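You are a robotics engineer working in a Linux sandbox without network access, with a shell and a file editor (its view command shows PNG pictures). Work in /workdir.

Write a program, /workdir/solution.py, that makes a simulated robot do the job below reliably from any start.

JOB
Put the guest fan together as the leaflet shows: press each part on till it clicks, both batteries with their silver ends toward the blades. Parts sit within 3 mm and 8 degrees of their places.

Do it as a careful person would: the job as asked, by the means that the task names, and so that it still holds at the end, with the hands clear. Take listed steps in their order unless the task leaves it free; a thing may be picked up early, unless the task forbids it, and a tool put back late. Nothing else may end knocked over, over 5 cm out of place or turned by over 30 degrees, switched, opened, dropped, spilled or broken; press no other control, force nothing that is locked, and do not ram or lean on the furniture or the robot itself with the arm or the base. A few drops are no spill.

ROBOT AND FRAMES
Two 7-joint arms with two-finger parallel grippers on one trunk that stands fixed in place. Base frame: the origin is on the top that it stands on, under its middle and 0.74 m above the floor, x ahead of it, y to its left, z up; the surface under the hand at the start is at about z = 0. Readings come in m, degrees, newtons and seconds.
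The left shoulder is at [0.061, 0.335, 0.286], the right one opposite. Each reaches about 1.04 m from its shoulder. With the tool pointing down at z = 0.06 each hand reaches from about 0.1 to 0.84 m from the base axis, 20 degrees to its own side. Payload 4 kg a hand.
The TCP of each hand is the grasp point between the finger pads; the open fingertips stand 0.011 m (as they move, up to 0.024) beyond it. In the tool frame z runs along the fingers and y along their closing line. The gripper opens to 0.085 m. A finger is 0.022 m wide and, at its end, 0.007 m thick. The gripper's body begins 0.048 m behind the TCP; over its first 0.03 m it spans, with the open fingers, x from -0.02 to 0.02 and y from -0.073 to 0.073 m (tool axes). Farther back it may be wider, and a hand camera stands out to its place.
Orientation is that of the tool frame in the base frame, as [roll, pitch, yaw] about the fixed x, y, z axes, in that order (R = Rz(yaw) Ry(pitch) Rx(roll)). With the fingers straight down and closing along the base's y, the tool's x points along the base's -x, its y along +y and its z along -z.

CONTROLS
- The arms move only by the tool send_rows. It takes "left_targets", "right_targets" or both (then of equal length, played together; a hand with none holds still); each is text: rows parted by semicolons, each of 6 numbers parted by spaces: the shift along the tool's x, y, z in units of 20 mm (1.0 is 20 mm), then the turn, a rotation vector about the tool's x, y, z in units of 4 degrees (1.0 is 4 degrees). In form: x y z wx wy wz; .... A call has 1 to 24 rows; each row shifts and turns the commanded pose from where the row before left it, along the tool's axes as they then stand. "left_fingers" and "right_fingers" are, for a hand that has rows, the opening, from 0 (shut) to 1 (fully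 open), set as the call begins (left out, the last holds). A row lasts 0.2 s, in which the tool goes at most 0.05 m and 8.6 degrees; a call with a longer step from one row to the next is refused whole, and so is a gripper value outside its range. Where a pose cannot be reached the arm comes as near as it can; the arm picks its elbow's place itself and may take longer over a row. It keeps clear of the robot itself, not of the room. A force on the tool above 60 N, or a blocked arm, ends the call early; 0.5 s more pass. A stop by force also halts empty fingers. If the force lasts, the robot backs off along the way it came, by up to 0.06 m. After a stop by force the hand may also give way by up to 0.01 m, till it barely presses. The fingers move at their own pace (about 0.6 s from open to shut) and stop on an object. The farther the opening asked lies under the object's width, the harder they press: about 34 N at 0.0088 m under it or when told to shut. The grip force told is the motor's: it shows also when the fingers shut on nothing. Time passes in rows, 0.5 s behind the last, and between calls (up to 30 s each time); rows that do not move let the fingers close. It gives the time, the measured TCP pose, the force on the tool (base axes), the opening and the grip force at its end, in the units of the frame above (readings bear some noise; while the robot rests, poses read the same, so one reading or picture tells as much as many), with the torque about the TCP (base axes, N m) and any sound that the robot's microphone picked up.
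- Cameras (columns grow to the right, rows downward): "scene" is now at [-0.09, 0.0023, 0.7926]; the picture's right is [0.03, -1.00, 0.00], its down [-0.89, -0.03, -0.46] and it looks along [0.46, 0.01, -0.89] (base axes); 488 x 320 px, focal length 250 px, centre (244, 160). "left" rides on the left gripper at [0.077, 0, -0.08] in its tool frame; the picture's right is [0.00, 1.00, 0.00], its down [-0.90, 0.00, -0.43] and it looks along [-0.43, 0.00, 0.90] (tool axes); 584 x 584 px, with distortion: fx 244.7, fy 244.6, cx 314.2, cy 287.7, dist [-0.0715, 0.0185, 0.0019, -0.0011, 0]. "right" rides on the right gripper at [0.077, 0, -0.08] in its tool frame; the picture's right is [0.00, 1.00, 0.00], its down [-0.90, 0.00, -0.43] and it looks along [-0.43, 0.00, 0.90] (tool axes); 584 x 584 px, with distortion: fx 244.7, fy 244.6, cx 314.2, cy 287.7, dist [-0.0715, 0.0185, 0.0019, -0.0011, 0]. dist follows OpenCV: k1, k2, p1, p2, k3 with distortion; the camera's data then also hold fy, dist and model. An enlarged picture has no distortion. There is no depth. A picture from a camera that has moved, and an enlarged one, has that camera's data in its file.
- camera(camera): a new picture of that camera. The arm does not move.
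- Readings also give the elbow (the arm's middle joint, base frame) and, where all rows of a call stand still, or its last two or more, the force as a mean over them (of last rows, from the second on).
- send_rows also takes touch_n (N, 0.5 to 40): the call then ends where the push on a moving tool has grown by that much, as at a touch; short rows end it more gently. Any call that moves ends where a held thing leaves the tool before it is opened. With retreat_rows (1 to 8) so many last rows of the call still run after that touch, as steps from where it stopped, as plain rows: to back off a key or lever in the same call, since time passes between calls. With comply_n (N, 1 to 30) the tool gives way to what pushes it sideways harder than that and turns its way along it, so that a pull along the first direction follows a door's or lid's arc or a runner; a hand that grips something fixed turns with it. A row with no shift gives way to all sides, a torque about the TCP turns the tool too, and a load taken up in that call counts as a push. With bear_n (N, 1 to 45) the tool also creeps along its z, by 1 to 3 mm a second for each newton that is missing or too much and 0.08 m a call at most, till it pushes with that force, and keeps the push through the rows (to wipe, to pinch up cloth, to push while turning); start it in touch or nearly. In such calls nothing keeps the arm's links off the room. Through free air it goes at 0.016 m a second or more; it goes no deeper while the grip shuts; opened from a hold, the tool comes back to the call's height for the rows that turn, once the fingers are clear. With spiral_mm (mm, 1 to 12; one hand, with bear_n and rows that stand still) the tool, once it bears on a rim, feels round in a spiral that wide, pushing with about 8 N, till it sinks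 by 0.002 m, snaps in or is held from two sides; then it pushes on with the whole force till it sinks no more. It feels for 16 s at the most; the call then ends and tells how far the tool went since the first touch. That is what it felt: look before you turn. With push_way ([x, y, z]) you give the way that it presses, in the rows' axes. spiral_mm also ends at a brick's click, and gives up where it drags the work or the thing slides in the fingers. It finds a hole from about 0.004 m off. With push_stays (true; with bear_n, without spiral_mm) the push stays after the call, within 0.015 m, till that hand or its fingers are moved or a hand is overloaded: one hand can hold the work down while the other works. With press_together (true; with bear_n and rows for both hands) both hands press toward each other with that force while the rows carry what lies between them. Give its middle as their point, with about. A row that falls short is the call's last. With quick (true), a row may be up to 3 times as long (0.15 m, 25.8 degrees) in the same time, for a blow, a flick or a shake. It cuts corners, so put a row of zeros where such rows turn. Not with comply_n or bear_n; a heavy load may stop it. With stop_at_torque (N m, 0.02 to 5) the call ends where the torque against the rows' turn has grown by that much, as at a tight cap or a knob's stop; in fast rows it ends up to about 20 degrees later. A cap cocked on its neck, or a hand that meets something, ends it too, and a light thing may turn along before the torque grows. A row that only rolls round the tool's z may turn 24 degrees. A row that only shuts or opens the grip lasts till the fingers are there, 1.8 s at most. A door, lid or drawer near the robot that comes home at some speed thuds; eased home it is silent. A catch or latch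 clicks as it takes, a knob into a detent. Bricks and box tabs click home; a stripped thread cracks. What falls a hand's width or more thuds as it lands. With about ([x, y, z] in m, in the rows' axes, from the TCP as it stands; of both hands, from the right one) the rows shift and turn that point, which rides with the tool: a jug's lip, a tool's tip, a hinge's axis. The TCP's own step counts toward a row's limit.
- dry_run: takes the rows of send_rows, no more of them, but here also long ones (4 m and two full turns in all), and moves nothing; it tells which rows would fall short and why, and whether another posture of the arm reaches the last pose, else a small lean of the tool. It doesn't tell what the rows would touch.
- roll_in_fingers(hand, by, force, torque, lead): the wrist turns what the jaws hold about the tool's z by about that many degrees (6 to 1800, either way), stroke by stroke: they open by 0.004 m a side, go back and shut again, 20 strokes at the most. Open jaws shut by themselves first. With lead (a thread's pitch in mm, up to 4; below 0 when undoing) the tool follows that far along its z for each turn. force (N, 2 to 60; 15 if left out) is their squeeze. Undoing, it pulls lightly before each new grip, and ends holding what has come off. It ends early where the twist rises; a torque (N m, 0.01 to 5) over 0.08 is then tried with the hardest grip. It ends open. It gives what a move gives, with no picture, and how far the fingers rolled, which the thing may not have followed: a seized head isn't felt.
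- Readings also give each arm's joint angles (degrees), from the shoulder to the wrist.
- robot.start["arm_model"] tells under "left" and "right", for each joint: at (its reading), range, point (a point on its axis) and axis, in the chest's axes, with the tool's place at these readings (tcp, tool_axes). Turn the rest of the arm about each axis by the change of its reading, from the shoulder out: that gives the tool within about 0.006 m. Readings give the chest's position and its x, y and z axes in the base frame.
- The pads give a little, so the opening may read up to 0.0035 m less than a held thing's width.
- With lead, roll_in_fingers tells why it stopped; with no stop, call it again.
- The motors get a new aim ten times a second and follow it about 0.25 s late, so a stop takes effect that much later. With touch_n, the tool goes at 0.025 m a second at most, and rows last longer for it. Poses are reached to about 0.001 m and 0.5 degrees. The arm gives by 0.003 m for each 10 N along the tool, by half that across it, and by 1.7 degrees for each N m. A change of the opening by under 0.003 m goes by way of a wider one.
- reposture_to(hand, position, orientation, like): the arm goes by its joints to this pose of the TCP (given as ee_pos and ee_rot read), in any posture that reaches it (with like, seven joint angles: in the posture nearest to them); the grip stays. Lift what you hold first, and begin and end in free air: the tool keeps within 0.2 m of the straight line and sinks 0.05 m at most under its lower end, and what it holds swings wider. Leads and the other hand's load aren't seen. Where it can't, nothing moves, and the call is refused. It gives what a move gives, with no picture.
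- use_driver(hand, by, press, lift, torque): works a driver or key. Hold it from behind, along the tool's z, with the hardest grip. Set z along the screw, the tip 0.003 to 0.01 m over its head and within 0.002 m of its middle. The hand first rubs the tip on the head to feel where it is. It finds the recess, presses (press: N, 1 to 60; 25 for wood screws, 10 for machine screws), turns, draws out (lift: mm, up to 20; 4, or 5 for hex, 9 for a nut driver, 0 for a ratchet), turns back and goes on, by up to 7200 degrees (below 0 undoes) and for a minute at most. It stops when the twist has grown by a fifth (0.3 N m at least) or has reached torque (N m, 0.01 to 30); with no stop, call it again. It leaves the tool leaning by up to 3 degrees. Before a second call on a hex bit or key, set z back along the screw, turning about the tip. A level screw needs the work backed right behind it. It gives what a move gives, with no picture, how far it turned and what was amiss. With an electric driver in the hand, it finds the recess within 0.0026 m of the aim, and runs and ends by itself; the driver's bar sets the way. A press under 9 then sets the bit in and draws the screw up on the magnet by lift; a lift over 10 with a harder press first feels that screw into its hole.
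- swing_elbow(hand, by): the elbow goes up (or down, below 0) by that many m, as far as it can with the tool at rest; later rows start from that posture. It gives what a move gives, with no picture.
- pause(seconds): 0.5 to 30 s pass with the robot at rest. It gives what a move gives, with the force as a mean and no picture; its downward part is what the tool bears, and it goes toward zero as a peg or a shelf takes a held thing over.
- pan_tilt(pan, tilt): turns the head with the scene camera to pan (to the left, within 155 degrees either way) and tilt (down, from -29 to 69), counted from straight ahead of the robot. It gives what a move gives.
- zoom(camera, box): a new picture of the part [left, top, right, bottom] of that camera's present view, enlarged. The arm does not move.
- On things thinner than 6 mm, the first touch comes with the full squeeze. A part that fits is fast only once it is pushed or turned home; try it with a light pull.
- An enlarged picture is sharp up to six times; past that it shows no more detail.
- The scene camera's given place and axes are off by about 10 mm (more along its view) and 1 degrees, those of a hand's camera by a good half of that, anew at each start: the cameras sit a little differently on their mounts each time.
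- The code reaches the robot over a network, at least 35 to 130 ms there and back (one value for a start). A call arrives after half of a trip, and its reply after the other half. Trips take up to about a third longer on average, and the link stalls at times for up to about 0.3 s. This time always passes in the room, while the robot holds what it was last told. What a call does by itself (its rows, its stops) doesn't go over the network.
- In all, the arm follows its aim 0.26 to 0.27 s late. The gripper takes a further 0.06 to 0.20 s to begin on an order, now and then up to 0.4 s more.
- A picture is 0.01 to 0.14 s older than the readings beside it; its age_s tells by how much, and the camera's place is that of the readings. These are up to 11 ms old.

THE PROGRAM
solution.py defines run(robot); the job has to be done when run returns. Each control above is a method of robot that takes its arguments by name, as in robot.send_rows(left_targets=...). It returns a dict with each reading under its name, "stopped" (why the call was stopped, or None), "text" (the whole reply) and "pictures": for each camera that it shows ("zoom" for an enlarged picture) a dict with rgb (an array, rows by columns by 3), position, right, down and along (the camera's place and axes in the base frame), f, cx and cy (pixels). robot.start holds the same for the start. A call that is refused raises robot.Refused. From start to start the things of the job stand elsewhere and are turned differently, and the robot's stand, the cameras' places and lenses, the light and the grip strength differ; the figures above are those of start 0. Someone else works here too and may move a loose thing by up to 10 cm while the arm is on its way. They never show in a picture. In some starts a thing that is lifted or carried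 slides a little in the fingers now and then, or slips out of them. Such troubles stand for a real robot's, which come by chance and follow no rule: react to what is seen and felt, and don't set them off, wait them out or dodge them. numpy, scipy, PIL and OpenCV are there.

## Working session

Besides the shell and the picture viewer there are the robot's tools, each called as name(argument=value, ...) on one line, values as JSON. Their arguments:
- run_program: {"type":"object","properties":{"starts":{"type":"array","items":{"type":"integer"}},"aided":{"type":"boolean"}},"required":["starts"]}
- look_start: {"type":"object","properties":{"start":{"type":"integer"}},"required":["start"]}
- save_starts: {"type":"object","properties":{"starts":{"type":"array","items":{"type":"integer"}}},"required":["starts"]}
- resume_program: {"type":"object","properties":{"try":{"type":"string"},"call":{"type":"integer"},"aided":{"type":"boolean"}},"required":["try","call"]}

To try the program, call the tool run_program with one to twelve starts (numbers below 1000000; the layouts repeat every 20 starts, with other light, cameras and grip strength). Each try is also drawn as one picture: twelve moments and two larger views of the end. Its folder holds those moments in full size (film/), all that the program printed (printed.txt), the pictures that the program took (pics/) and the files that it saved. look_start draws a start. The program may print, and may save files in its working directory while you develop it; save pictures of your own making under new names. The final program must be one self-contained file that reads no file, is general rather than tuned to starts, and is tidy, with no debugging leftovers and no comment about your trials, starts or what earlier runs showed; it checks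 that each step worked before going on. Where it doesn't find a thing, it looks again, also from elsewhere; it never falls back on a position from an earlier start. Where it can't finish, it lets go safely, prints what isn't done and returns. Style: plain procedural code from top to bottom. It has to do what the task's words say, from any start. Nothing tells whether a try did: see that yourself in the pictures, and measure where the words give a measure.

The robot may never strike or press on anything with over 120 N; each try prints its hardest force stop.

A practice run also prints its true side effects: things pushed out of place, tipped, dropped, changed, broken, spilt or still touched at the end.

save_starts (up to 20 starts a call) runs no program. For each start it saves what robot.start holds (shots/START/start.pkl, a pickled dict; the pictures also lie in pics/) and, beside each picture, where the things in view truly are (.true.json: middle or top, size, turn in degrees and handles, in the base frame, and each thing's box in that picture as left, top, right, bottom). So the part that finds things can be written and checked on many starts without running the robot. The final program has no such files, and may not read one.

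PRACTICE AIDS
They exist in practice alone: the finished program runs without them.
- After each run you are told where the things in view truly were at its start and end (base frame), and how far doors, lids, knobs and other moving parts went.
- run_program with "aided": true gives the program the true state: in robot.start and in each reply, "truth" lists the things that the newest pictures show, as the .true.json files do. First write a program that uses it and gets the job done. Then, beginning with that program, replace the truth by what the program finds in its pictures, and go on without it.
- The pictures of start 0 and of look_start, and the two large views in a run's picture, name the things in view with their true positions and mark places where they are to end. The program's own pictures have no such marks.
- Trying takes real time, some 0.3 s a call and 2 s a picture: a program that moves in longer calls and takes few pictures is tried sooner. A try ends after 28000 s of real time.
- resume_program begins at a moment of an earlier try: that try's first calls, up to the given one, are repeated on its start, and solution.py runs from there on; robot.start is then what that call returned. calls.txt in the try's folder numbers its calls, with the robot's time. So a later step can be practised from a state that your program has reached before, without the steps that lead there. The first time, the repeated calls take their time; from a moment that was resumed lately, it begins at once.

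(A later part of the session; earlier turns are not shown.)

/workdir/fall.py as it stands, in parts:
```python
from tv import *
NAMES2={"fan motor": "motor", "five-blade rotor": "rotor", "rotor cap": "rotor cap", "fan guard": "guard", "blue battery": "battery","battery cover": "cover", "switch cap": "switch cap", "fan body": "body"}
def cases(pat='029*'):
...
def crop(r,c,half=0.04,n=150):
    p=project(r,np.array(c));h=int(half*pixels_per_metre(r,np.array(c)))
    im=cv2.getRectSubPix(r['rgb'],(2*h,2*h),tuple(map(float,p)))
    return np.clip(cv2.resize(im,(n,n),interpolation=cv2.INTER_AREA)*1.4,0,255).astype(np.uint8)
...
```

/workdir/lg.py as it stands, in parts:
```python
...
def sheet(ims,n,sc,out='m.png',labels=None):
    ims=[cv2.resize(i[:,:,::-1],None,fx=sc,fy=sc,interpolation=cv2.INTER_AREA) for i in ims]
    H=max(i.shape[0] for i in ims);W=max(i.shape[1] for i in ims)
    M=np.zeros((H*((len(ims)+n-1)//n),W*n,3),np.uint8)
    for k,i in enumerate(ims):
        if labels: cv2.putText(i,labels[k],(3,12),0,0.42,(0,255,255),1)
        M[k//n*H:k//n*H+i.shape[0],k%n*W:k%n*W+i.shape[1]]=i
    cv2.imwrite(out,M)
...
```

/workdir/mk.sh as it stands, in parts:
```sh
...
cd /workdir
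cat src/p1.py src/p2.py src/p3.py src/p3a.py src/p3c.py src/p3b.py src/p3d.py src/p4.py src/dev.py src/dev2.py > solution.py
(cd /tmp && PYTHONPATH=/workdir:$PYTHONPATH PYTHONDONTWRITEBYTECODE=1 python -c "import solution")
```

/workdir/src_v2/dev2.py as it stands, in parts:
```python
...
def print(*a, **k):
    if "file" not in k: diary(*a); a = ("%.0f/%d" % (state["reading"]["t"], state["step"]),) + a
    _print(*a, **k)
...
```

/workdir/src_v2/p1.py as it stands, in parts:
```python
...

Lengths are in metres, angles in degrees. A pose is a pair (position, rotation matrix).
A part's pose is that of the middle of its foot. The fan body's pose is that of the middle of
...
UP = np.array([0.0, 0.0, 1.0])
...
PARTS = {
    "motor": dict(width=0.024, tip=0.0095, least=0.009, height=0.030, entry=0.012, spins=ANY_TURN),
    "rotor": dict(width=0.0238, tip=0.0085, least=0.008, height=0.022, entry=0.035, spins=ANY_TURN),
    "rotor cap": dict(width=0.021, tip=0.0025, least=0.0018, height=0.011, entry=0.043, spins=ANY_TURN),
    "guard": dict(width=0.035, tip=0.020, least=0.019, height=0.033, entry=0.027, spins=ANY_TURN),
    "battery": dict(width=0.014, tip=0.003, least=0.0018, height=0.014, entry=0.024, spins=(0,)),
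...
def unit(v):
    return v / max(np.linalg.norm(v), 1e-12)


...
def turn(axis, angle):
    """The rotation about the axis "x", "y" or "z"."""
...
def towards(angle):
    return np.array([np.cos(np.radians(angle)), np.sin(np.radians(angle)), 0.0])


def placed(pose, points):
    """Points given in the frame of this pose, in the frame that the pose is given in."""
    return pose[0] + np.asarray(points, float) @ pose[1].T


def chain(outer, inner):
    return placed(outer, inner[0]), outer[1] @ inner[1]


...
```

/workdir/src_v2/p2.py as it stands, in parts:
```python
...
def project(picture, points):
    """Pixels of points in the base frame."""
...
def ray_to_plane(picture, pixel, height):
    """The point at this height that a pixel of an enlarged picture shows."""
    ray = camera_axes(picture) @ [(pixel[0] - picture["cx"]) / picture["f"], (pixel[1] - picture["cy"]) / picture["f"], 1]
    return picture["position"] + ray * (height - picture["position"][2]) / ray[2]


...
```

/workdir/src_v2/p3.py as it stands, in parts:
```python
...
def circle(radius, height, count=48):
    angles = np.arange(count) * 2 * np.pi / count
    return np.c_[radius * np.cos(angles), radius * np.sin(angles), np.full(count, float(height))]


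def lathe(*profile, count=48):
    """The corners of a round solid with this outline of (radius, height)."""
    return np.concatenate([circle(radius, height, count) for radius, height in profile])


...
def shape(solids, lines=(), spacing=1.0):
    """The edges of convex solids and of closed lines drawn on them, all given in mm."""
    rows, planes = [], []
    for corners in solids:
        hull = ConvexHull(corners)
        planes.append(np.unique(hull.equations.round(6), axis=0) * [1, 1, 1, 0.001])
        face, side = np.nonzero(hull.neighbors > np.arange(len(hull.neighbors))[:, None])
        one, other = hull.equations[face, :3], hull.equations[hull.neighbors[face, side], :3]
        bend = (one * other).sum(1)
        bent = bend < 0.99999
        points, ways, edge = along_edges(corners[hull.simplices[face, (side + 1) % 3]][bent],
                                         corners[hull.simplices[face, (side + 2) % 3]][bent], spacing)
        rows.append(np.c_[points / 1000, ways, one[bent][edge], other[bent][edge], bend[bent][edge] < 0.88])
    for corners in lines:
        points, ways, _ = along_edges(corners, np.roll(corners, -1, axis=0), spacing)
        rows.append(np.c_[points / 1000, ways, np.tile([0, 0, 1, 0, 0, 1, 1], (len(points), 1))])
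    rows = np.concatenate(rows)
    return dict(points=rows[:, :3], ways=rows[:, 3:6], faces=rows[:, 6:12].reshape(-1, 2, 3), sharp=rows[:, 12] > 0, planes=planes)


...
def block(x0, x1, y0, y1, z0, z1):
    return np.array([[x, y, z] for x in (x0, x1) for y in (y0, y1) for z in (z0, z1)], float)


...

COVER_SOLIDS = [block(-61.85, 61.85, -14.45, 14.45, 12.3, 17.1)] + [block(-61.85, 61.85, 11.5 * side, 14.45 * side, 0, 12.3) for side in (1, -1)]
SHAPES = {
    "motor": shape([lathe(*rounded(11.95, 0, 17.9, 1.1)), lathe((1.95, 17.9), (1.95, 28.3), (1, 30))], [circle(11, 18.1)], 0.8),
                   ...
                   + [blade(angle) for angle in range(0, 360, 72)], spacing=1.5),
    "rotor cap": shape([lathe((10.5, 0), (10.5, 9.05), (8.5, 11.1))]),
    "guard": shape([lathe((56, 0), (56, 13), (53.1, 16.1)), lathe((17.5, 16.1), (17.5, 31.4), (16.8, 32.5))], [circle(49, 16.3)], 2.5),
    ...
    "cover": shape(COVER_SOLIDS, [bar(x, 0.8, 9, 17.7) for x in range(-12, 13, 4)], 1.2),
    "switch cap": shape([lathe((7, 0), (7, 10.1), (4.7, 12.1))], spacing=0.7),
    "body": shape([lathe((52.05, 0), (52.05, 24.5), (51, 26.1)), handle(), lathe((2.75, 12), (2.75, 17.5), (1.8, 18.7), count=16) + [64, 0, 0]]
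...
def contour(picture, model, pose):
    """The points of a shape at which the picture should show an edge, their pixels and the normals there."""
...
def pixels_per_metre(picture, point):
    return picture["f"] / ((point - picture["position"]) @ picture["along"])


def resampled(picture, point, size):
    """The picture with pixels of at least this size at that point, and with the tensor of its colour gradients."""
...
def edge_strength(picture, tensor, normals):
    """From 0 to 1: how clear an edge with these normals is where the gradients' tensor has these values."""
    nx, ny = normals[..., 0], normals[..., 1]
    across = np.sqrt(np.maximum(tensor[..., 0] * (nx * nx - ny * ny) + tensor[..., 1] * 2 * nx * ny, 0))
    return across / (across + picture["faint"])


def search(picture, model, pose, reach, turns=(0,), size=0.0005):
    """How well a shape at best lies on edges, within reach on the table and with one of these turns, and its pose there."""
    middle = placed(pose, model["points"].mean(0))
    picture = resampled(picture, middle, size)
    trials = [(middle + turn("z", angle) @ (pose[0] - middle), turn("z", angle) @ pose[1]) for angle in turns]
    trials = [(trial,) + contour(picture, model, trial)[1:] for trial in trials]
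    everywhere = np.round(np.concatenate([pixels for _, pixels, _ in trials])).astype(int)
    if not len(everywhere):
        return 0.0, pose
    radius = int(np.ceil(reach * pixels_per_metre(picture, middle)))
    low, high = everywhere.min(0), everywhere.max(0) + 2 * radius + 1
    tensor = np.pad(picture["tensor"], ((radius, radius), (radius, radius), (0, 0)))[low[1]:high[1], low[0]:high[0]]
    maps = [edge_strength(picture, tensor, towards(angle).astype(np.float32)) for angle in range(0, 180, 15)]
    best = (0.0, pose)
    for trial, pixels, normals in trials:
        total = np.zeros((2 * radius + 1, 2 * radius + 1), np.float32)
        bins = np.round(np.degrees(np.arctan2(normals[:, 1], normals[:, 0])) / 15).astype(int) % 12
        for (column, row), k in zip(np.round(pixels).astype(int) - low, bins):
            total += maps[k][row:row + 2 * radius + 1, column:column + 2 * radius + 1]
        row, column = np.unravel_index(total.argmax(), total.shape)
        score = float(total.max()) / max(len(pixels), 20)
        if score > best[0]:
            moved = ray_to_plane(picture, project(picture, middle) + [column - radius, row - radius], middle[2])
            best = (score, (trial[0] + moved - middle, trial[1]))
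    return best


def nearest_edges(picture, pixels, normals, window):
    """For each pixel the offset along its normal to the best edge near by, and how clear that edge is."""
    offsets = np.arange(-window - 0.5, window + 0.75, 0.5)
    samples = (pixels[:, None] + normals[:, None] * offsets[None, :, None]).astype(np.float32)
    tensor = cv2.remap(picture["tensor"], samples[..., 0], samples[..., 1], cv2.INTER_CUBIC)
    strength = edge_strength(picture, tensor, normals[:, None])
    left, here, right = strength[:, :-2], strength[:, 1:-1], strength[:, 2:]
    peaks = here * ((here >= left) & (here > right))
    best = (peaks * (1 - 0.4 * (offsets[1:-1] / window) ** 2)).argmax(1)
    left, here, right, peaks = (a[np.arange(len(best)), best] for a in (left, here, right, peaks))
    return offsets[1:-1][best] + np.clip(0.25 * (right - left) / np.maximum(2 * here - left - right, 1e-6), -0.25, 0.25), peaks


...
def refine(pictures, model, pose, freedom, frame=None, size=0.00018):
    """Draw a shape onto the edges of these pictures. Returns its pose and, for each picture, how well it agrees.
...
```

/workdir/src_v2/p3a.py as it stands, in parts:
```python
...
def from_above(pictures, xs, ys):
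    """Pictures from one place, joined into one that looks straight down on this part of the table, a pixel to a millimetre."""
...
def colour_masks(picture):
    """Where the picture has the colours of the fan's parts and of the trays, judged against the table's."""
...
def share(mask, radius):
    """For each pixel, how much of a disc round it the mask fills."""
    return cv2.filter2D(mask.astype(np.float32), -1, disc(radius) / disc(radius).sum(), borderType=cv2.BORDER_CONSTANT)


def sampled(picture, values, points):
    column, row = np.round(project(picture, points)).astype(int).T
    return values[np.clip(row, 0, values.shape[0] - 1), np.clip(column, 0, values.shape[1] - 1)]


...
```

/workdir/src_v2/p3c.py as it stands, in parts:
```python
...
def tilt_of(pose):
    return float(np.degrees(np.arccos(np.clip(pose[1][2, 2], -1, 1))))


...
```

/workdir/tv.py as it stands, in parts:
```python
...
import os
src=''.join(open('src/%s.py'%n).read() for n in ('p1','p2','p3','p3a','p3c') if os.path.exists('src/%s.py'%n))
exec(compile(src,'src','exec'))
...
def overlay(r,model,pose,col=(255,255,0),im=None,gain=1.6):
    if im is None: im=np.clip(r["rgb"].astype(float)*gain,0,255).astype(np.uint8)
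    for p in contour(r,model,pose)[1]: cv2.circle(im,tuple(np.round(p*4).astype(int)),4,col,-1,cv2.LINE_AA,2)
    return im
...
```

View /workdir/m.png

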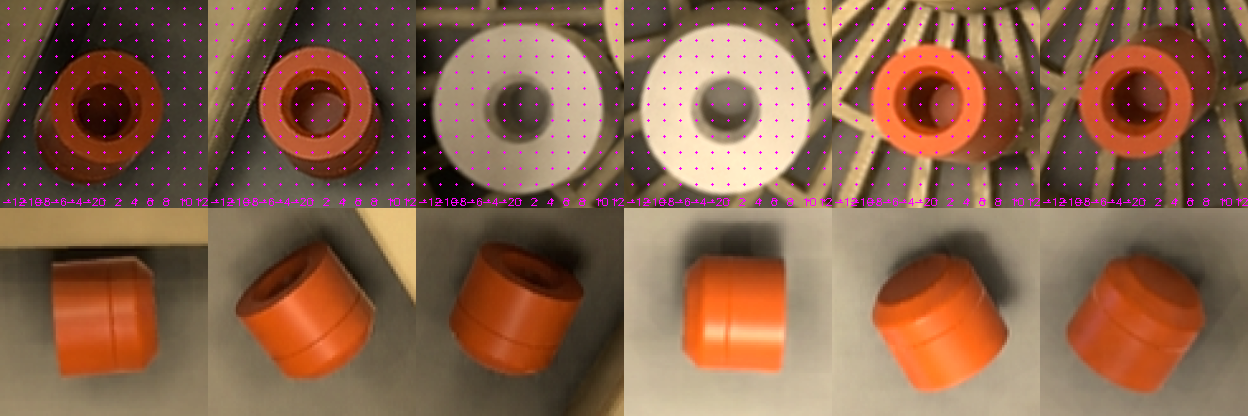

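```bash
cd /workdir && python - <<'E'
s=open('src/p3.py').read()
s=s.replace('''        rows.append(np.c_[points / 1000, ways, np.tile([0, 0, 1, 0, 0, 1, 1], (len(points), 1))])''','''        facing = -1 if corners[0, 2] < 0 else 1
        rows.append(np.c_[points / 1000, ways, np.tile([0, 0, facing, 0, 0, facing, 1], (len(points), 1))])''')
s=s.replace('''shape([lathe((10.5, 0), (10.5, 9.05), (8.5, 11.1))]),''','''shape([lathe((10.5, 0), (10.5, 9.05), (8.5, 11.1))], SOCKET),''')
s=s.replace('''shape([lathe((7, 0), (7, 10.1), (4.7, 12.1))], spacing=0.7),''','''shape([lathe((7, 0), (7, 10.1), (4.7, 12.1))], SOCKET, 0.7),''')
s=s.replace('''SHAPES = {''','''SOCKET = [circle(4.3, -0.01, 24), circle(3.3, -0.01, 24)]
SHAPES = {''')
old=s[s.index('def search('):s.index('def nearest_edges(')]
new='''def edge_maps(picture, tensor):
    """How clear an edge is at each pixel, for each of twelve directions."""
    return [edge_strength(picture, tensor, towards(angle).astype(np.float32)) for angle in range(0, 180, 15)]


def shift_scores(maps, pixels, normals, radius):
    """For each shift within radius, how well these points lie on edges. The maps have a border of that radius."""
    total = np.zeros((2 * radius + 1, 2 * radius + 1), np.float32)
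    bins = np.round(np.degrees(np.arctan2(normals[:, 1], normals[:, 0])) / 15).astype(int) % 12
    for (column, row), k in zip(np.round(pixels).astype(int).tolist(), bins.tolist()):
        total += maps[k][row:row + 2 * radius + 1, column:column + 2 * radius + 1]
    return total / max(len(pixels), 20)


def search(picture, model, pose, reach, turns=(0,), size=0.0005):
    """How well a shape at best lies on edges, within reach on the table and with one of these turns, and its pose there."""
    middle = placed(pose, model["points"].mean(0))
    picture = resampled(picture, middle, size)
    trials = [(middle + turn("z", angle) @ (pose[0] - middle), turn("z", angle) @ pose[1]) for angle in turns]
    trials = [(trial,) + contour(picture, model, trial)[1:] for trial in trials]
    everywhere = np.round(np.concatenate([pixels for _, pixels, _ in trials])).astype(int)
    if not len(everywhere):
        return 0.0, pose
    radius = int(np.ceil(reach * pixels_per_metre(picture, middle)))
    low, high = everywhere.min(0), everywhere.max(0) + 2 * radius + 1
    maps = edge_maps(picture, np.pad(picture["tensor"], ((radius, radius), (radius, radius), (0, 0)))[low[1]:high[1], low[0]:high[0]])
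    best = (0.0, pose)
    for trial, pixels, normals in trials:
        _, score, _, shift = cv2.minMaxLoc(shift_scores(maps, np.round(pixels) - low, normals, radius))
        if score > best[0]:
            moved = ray_to_plane(picture, project(picture, middle) + shift - radius, middle[2])
            best = (score, (trial[0] + moved - middle, trial[1]))
    return best


'''
s=s.replace(old,new)
open('src/p3.py','w').write(s)
E
cat > src/p3e.py <<'E'


# ---------------------------------------------------------------- finding a part that has fallen

def tilts(angles, apart):
    """Rotations that tip z over by these angles, towards all sides."""
    counts = [max(1, round(360 * np.sin(np.radians(angle)) / apart)) for angle in angles]
    return [turn("z", side) @ turn("y", angle) for angle, count in zip(angles, counts) for side in np.arange(count) * 360 / count]


def attitudes(kind):
    """The ways in which a fallen part may be turned."""
    if kind == "guard":
        return tilts((0, 9, 18, 27, 36), 9)
    if kind == "rotor":
        return [R @ turn("z", spin) for R in tilts((0, 14, 28), 14) for spin in range(0, 72, 9)]
    if kind == "battery":
        return [R @ turn("y", 90) for R in tilts((0, 50, 65, 78, 90, 102, 115, 130, 180), 12)]
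    if kind == "cover":
        return [turn("z", yaw) @ turn("y", pitch) @ turn("x", roll)
                for yaw in range(0, 180, 5) for pitch in (-14, 0, 14) for roll in (0, 25, -25, 90, -90, 180)]
    return tilts((0, 22, 45, 68, 90, 112, 135, 158, 180), 22)


def middle_of(kind, pose):
    return placed(pose, PARTS[kind]["height"] / 2 * UP)


def lowest_of(kind, pose):
    return float(placed(pose, SHAPES[kind]["points"])[:, 2].min())


def sweep(views, kind, place, reach, heights, size):
    """The best score and pose for each attitude of a part, with its middle near this place and at one of these heights."""
    model, span = SHAPES[kind], reach + 0.03 + np.linalg.norm(SHAPES[kind]["points"], axis=1).max()
    x, y = np.meshgrid(*[np.arange(-reach, reach + 1e-6, size)] * 2)
    grids = [np.stack([place[0] + x, place[1] + y, np.full_like(x, height)], -1) for height in heights]
    radius, tops = int(1.4 * reach / size), []
    for view in views:
        beyond = ray_to_plane(view, project(view, np.r_[place[:2], np.mean(heights)]), 0.0)
        top = from_above([view], (beyond[0] - span, beyond[0] + span), (beyond[1] - span, beyond[1] + span))
        colour = colour_masks(top).get(PARTS[kind]["colour"], np.ones(top["rgb"].shape[:2]))
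        gates = [0.3 + 0.7 * cv2.remap(share(colour, 4), project(top, grid).astype(np.float32), None, cv2.INTER_LINEAR) for grid in grids]
        top = resampled(top, np.zeros(3), size)
        maps = [cv2.blur(strength, (2, 2)) for strength in edge_maps(top, np.pad(top["tensor"], ((radius, radius), (radius, radius), (0, 0))))]
        shifts = [(project(top, grid) - project(top, np.r_[place[:2], grid[0, 0, 2]]) + radius).astype(np.float32) for grid in grids]
        tops.append((dict(top, in_front=[]), maps, gates, shifts))
    fits = []
    for R in attitudes(kind):
        foot = -PARTS[kind]["height"] / 2 * R[:, 2]
        levels = [level for level, height in enumerate(heights) if -0.005 < height + lowest_of(kind, (foot, R)) < 0.058]
        totals = np.zeros((len(heights),) + x.shape, np.float32)
        for top, maps, gates, shifts in tops:
            points, _, normals = contour(top, model, (np.r_[place[:2], np.mean(heights)] + foot, R))
            points, normals = points[::len(points) // 60 + 1], normals[::len(points) // 60 + 1]
            for level in levels:
                pixels = np.clip(project(top, placed((np.r_[place[:2], heights[level]] + foot, R), points)), 0, min(top["rgb"].shape[:2]) - 1)
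                totals[level] += gates[level] * cv2.remap(shift_scores(maps, pixels, normals, radius), shifts[level], None, cv2.INTER_LINEAR)
        level, row, column = np.unravel_index(totals.argmax(), totals.shape)
        fits.append((float(totals.max()) / len(views), (grids[level][row, column] + foot, R)))
    return sorted(fits, key=lambda fit: -fit[0])


def socket_agrees(view, kind, pose):
    """Whether a cap shows a dark socket at its foot and none at its top, as far as this view can tell."""
    facing = pose[1][:, 2] @ unit(view["position"] - pose[0])
    if not kind.endswith("cap") or abs(facing) < 0.45:
        return True
    face = PARTS[kind]["height"] * (facing > 0)
    light = view["rgb"].sum(2)
    inner, outer = (np.percentile(sampled(view, light, placed(pose, circle(radius, face))), 25) for radius in (0.0025, 0.0046 + 0.0012 * (facing < 0)))
    return (inner < 0.8 * outer) == (facing < 0)


def fallen_pose(views, kind, place, reach):
    """How well a part that lies anyhow near this place agrees with these views, and its pose."""
    rough = sweep(views, kind, place, reach, np.arange(0.006, 0.07, 0.007), 0.002)
    middles = []
    for _, pose in rough:
        if len(middles) < 2 and all(np.linalg.norm(middle_of(kind, pose) - other) > 0.012 for other in middles):
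            middles.append(middle_of(kind, pose))
    fits = []
    for middle in middles:
        for _, pose in sweep(views, kind, middle, 0.008, middle[2] + np.arange(-0.006, 0.007, 0.003), 0.001)[:5]:
            for start in (pose, chain(pose, (PARTS[kind]["height"] * UP, turn("y", 180)))) if kind.endswith("cap") or kind == "battery" else (pose,):
                for size in (0.0005, 0.00025):
                    freedom = [0.002] * 3 + [6 * (kind != "battery"), 6, 4 * (len(PARTS[kind]["spins"]) < 3 or kind == "rotor")]
                    start, agreement = refine(views, SHAPES[kind], start, freedom, (middle_of(kind, start), start[1]), size)
                fits.append((np.mean([a * (1 if socket_agrees(view, kind, start) else 0.75) for a, view in zip(agreement, views)]), start))
    return max(fits, key=lambda fit: fit[0])
E
python - <<'E'
s=open('/workdir/src/p1.py').read()
for k,c in (("motor","silver"),("rotor","teal"),("rotor cap","white"),("guard","cream"),("battery","blue"),("cover","cream"),("switch cap","orange")):
    s=s.replace('"%s": dict(width'%k,'"%s": dict(colour="%s", width'%(k,c))
open('/workdir/src/p1.py','w').write(s)
E
sed -i "s/'p3a','p3c')/'p3a','p3c','p3e')/" tv.py
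cat > tfall.py <<'E'
from fall import *
from multiprocessing import Pool
C=cases(sys.argv[2] if len(sys.argv)>2 else '029*')
def one(i):
    c=C[i];k=c['kind'];t=c['truth'];cv2.setNumThreads(1)
    t0=time.time();a,p=fallen_pose(c['views'],k,c['views'][0]['point'],0.05)
    P=placed(p,SHAPES[k]['points']);mid=(P.min(0)+P.max(0))/2
    tl=tilt_of(p) if k!='battery' else abs(np.degrees(np.arcsin(p[1][2,0])))
    return i,p,'%d %s a%.2f d%s low%.1f/%.0f tilt %.0f/%d %.0fs'%(i,k,a,((mid-t['centre'])*1e3).round(1),P[:,2].min()*1e3,t['foot_top_z'][0]*1e3,tl,t['tilt'],time.time()-t0)
if __name__=='__main__':
    I=[i for i,c in enumerate(C) if c['truth'] and (sys.argv[1]=='all' or c['kind'] in sys.argv[1].split(',') or str(i) in sys.argv[1].split(','))]
    with Pool(2) as pool: R=pool.map(one,I,1)
    ims=[]
    for i,p,s in sorted(R,key=lambda r:C[r[0]]['kind']):
        print(s);r=dict(C[i]['views'][-1]);r['rgb']=overlay(r,SHAPES[C[i]['kind']],p,gain=1)
        ims.append(crop(r,C[i]['truth']['centre'],np.abs(SHAPES[C[i]['kind']]['points']).max()*1.2+0.005,150))
    sheet(ims,8,1,labels=[str(r[0]) for r in sorted(R,key=lambda r:C[r[0]]['kind'])])
E
export OMP_NUM_THREADS=1 OPENBLAS_NUM_THREADS=1; time python tfall.py all
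```

```text
3 battery a0.71 d[ 0.2 -0.  -0.7] low-0.9/0 tilt 0/0 6s
7 battery a0.72 d[ 0.9  1.  -0.7] low-1.2/-3 tilt 1/45 5s
8 battery a0.74 d[ 0.1  0.6 -0.6] low-0.7/0 tilt 0/88 5s
11 battery a0.73 d[ 0.4 -0.3 -0.3] low-0.6/-3 tilt 1/117 5s
12 battery a0.65 d[ 1.7 -0.2 -0.3] low-0.6/-2 tilt 1/18 5s
15 battery a0.69 d[-0.3 -0.5 -0.9] low-1.7/-3 tilt 2/126 6s
16 battery a0.66 d[ 0.2 -0.7  0.2] low0.1/-2 tilt 0/18 6s
23 battery a0.69 d[-0.5 -1.5 -1. ] low-1.8/-3 tilt 2/45 7s
27 battery a0.71 d[-0.4 -0.6 -1. ] low-1.4/-1 tilt 1/171 5s
30 battery a0.73 d[-0.6 -1.7  1. ] low-0.0/-3 tilt 27/108 5s
32 battery a0.69 d[-0.7  0.9  0.3] low-0.6/-3 tilt 2/117 5s
33 battery a0.76 d[ 42.2  -0.5 -19.9] low-1.1/10 tilt 1/145 7s
4 cover a0.53 d[ 0.8  0.5 -0.5] low-0.4/0 tilt 92/90 12s
10 cover a0.55 d[ 0.7 -0.7  0.1] low-1.5/0 tilt 8/0 12s
24 cover a0.47 d[-0.8 -0.8 -1. ] low-0.5/0 tilt 90/90 13s
31 cover a0.62 d[ 0.3 -1.  -0.6] low1.8/0 tilt 164/161 12s
5 guard a0.67 d[ 3.8 -0.2 -6.6] low-0.4/-8 tilt 20/20 2s
6 guard a0.75 d[-2.3  0.2 -5.1] low11.5/9 tilt 14/13 3s
19 guard a0.71 d[-1.   3.4 -6.4] low-0.7/-7 tilt 19/19 3s
26 guard a0.70 d[ 2.7 -0.9 -5.9] low-0.4/-4 tilt 18/17 3s
36 guard a0.65 d[ 1.4  0.5 -4.5] low8.1/4 tilt 14/13 3s
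20 motor a0.68 d[ 0.5 -0.7 -0.2] low25.7/26 tilt 0/0 6s
0 rotor a0.69 d[-3.1  2.7 -7.1] low-0.2/-6 tilt 23/23 9s
14 rotor a0.67 d[-1.5 -1.2 -1.7] low23.6/19 tilt 7/7 7s
25 rotor a0.63 d[ 0.2  1.9 -7.3] low-0.3/-4 tilt 29/29 8s
1 rotor cap a0.47 d[  7.3 -21.6   6. ] low9.8/0 tilt 154/136 3s
18 rotor cap a0.43 d[-0.2 -1.   2.6] low6.8/-1 tilt 23/87 4s
21 rotor cap a0.78 d[-0.4 -0.6 -0.3] low2.9/3 tilt 178/180 3s
29 rotor cap a0.78 d[-0.5 -0.3 -0.4] low3.0/3 tilt 0/0 2s
34 rotor cap a0.79 d[-0.4 -0.1 -0.2] low3.2/3 tilt 0/0 3s
2 switch cap a0.76 d[ 0.4  0.1 -0.3] low-0.4/-3 tilt 88/88 2s
9 switch cap a0.87 d[-0.1 -0.1 -0.5] low-0.6/0 tilt 1/0 2s
13 switch cap a0.68 d[-0.6  1.6 -0. ] low-1.7/0 tilt 161/180 3s
17 switch cap a0.84 d[-0.7 -0.1 -1.3] low-1.5/0 tilt 1/0 3s
22 switch cap a0.72 d[-0.3 -0.4 -0.8] low11.0/12 tilt 2/0 2s
28 switch cap a0.78 d[-1.  -1.1 -0.1] low-0.1/-3 tilt 90/90 2s
35 switch cap a0.85 d[-0.9  0.4  0.3] low3.2/3 tilt 179/180 3s
real	1m37.767s
user	3m7.849s
sys	0m2.301s
```

View /workdir/m.png

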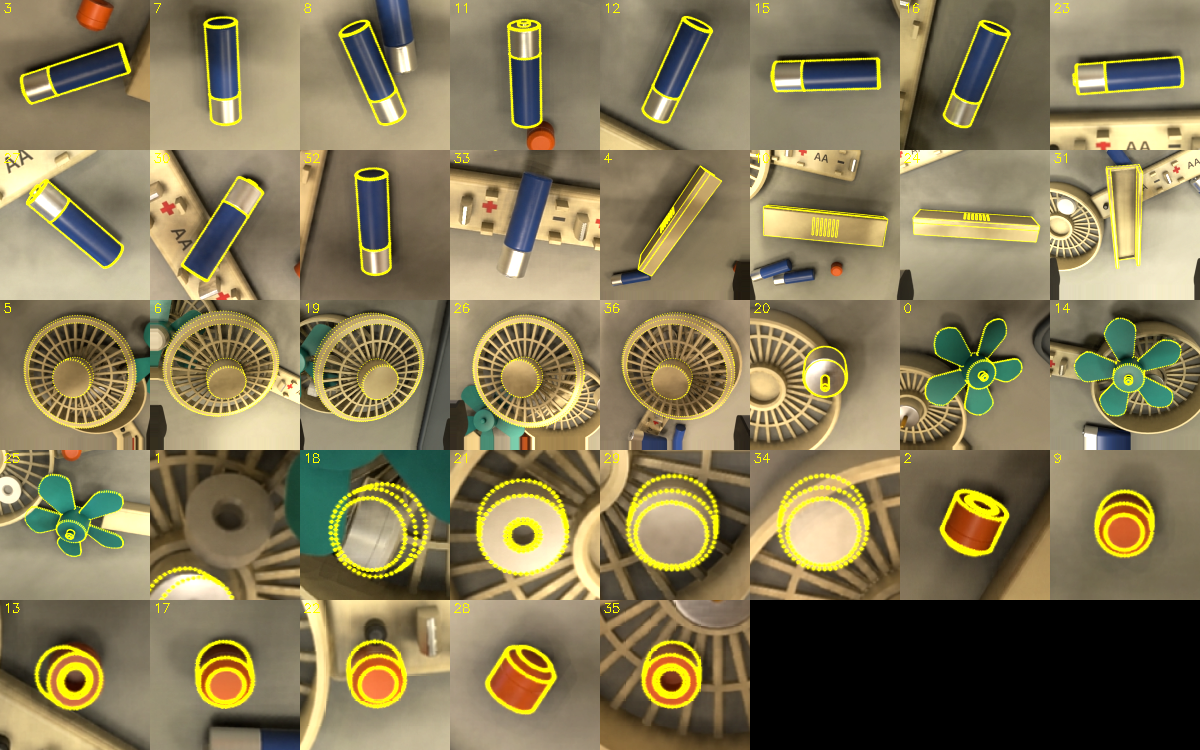

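```bash
cd /workdir && python - <<'E'
s=open('src/p3.py').read()
s=s.replace('''COVER_SOLIDS = [block(-61.85, 61.85, -14.45, 14.45, 12.3, 17.1)] + [block(-61.85, 61.85, 11.5 * side, 14.45 * side, 0, 12.3) for side in (1, -1)]''',
'''COVER_SOLIDS = [block(-61.7, 61.7, -14.3, 14.3, 12.3, 17.1)] + [block(-61.85, 61.85, 11.5 * side, 14.45 * side, 0, 16.95) for side in (1, -1)]''')
open('src/p3.py','w').write(s)
s=open('src/p3e.py').read()
old=s[s.index('def fallen_pose('):]
new='''def turned_about_middle(kind, pose, R):
    return middle_of(kind, pose) - PARTS[kind]["height"] / 2 * R[:, 2], R


def polished(views, kind, pose):
    """A rough pose drawn onto the edges of these views, and how well it then agrees."""
    freedom = [0.002] * 3 + [8 * (kind != "battery"), 8, 4 * (kind in ("battery", "cover", "rotor"))]
    for size in (0.0005, 0.00025):
        pose, agreement = refine(views, SHAPES[kind], pose, freedom, (middle_of(kind, pose), pose[1]), size)
    return np.mean([a * (1 if socket_agrees(view, kind, pose) else 0.75) for a, view in zip(agreement, views)]), pose


def squared_up(pose):
    """The axes of this pose, tipped so that the steepest of them stands upright."""
    steepest = pose[1][:, abs(pose[1][2]).argmax()]
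    return Rotation.align_vectors([UP], [steepest * np.sign(steepest[2])])[0].as_matrix() @ pose[1]


def fallen_pose(views, kind, place, reach):
    """How well a part that lies anyhow near this place agrees with these views, and its pose."""
    middles = []
    for _, pose in sweep(views, kind, place, reach, np.arange(0.006, 0.07, 0.007), 0.002):
        if len(middles) < 2 and all(np.linalg.norm(middle_of(kind, pose) - other) > 0.012 for other in middles):
            middles.append(middle_of(kind, pose))
    fits = [polished(views, kind, pose) for middle in middles
            for _, pose in sweep(views, kind, middle, 0.008, middle[2] + np.arange(-0.006, 0.007, 0.003), 0.001)[:6]]
    score, pose = max(fits, key=lambda fit: fit[0])
    others = [axes @ turn("y", flip) for axes in (pose[1], squared_up(pose)) for flip in (0, 180)]
    return max([(score, pose)] + [polished(views, kind, turned_about_middle(kind, pose, R)) for R in others], key=lambda fit: fit[0])
'''
s=s.replace(old,new)
open('src/p3e.py','w').write(s)
s=open('tfall.py').read()
s=s.replace("mid=(P.min(0)+P.max(0))/2","mid=middle_of(k,p)").replace("k=c['kind'];t=c['truth']","k=os.environ.get('AS',c['kind']);t=c['truth']")
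s=s.replace("'%d %s a%.2f d%s low%.1f/%.0f tilt %.0f/%d %.0fs'%(i,k,a,((mid-t['centre'])*1e3).round(1),P[:,2].min()*1e3,t['foot_top_z'][0]*1e3,tl,t['tilt'],time.time()-t0)","'%d %s a%.2f d%.1f z%.1f t%.0f/%d;'%(i,k[:7],a,np.linalg.norm((mid-t['centre'])[:2])*1e3,(mid[2]-t['centre'][2])*1e3,tl,t['tilt'])").replace("print(s);","print(s,end=' ');")
open('tfall.py','w').write(s)
E
export OMP_NUM_THREADS=1 OPENBLAS_NUM_THREADS=1; time python tfall.py "cover,rotor,guard,motor,rotor cap,switch cap,30,3,7"; for k in "rotor cap" motor cover guard; do echo; AS="$k" python tfall.py 3,12,13,20,21,22,30,35,14,0 | tr ';' '\n' | awk '{printf "%s %s %s; ", $1,$2,($3~/^a/?$3:$4)}'; done
```

```text
3 battery a0.71 d0.6 z-0.7 t0/0; 7 battery a0.72 d0.8 z-0.7 t1/45; 30 battery a0.73 d1.1 z0.6 t27/108; 4 cover a0.73 d1.5 z-0.9 t92/90; 10 cover a0.77 d0.6 z0.8 t1/0; 24 cover a0.63 d1.4 z-1.9 t91/90; 31 cover a0.82 d0.1 z-1.2 t161/161; 5 guard a0.67 d0.4 z0.4 t20/20; 6 guard a0.75 d0.1 z-0.3 t14/13; 19 guard a0.71 d1.1 z0.2 t19/19; 26 guard a0.70 d0.3 z0.2 t18/17; 36 guard a0.65 d0.9 z0.3 t14/13; 20 motor a0.68 d0.8 z-0.2 t0/0; 0 rotor a0.69 d3.4 z-1.8 t23/23; 14 rotor a0.67 d3.0 z-0.2 t7/7; 25 rotor a0.63 d3.0 z-1.9 t29/29; 1 rotor c a0.45 d21.3 z8.3 t39/136; 18 rotor c a0.45 d1.3 z1.8 t2/87; 21 rotor c a0.78 d0.8 z-0.3 t178/180; 29 rotor c a0.78 d0.5 z-0.4 t0/0; 34 rotor c a0.79 d0.4 z-0.2 t0/0; 2 switch  a0.76 d0.5 z-0.2 t88/88; 9 switch  a0.87 d0.1 z-0.6 t0/0; 13 switch  a0.86 d0.4 z-0.4 t179/180; 17 switch  a0.84 d0.7 z-1.3 t1/0; 22 switch  a0.73 d0.6 z-0.3 t1/0; 28 switch  a0.79 d0.9 z-0.2 t90/90; 35 switch  a0.85 d1.0 z0.3 t179/180; 
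3 rotor a0.46; 12 rotor a0.52; 30 rotor a0.41; 20 rotor a0.48; 0 rotor a0.33; 14 rotor a0.45; 21 rotor a0.78; 13 rotor a0.54; 22 rotor a0.74; 35 rotor a0.84;   ; 
3 motor a0.35; 12 motor a0.47; 30 motor a0.46; 20 motor a0.68; 0 motor a0.49; 14 motor a0.48; 21 motor a0.59; 13 motor a0.43; 22 motor a0.62; 35 motor a0.70;   ; 
3 cover a0.77; 12 cover a0.60; 30 cover a0.56; 20 cover a0.27; 0 cover a0.29; 14 cover a0.43; 21 cover a0.30; 13 cover a0.48; 22 cover a0.43; 35 cover a0.29;   ; 
3 guard a0.18; 12 guard a0.18; 30 guard a0.17; 20 guard a0.37; 0 guard a0.21; 14 guard a0.37; 21 guard a0.34; 13 guard a0.30; 22 guard a0.40; 35 guard a0.35;   ; 
real	1m30.100s
user	2m51.015s
sys	0m1.739s
```

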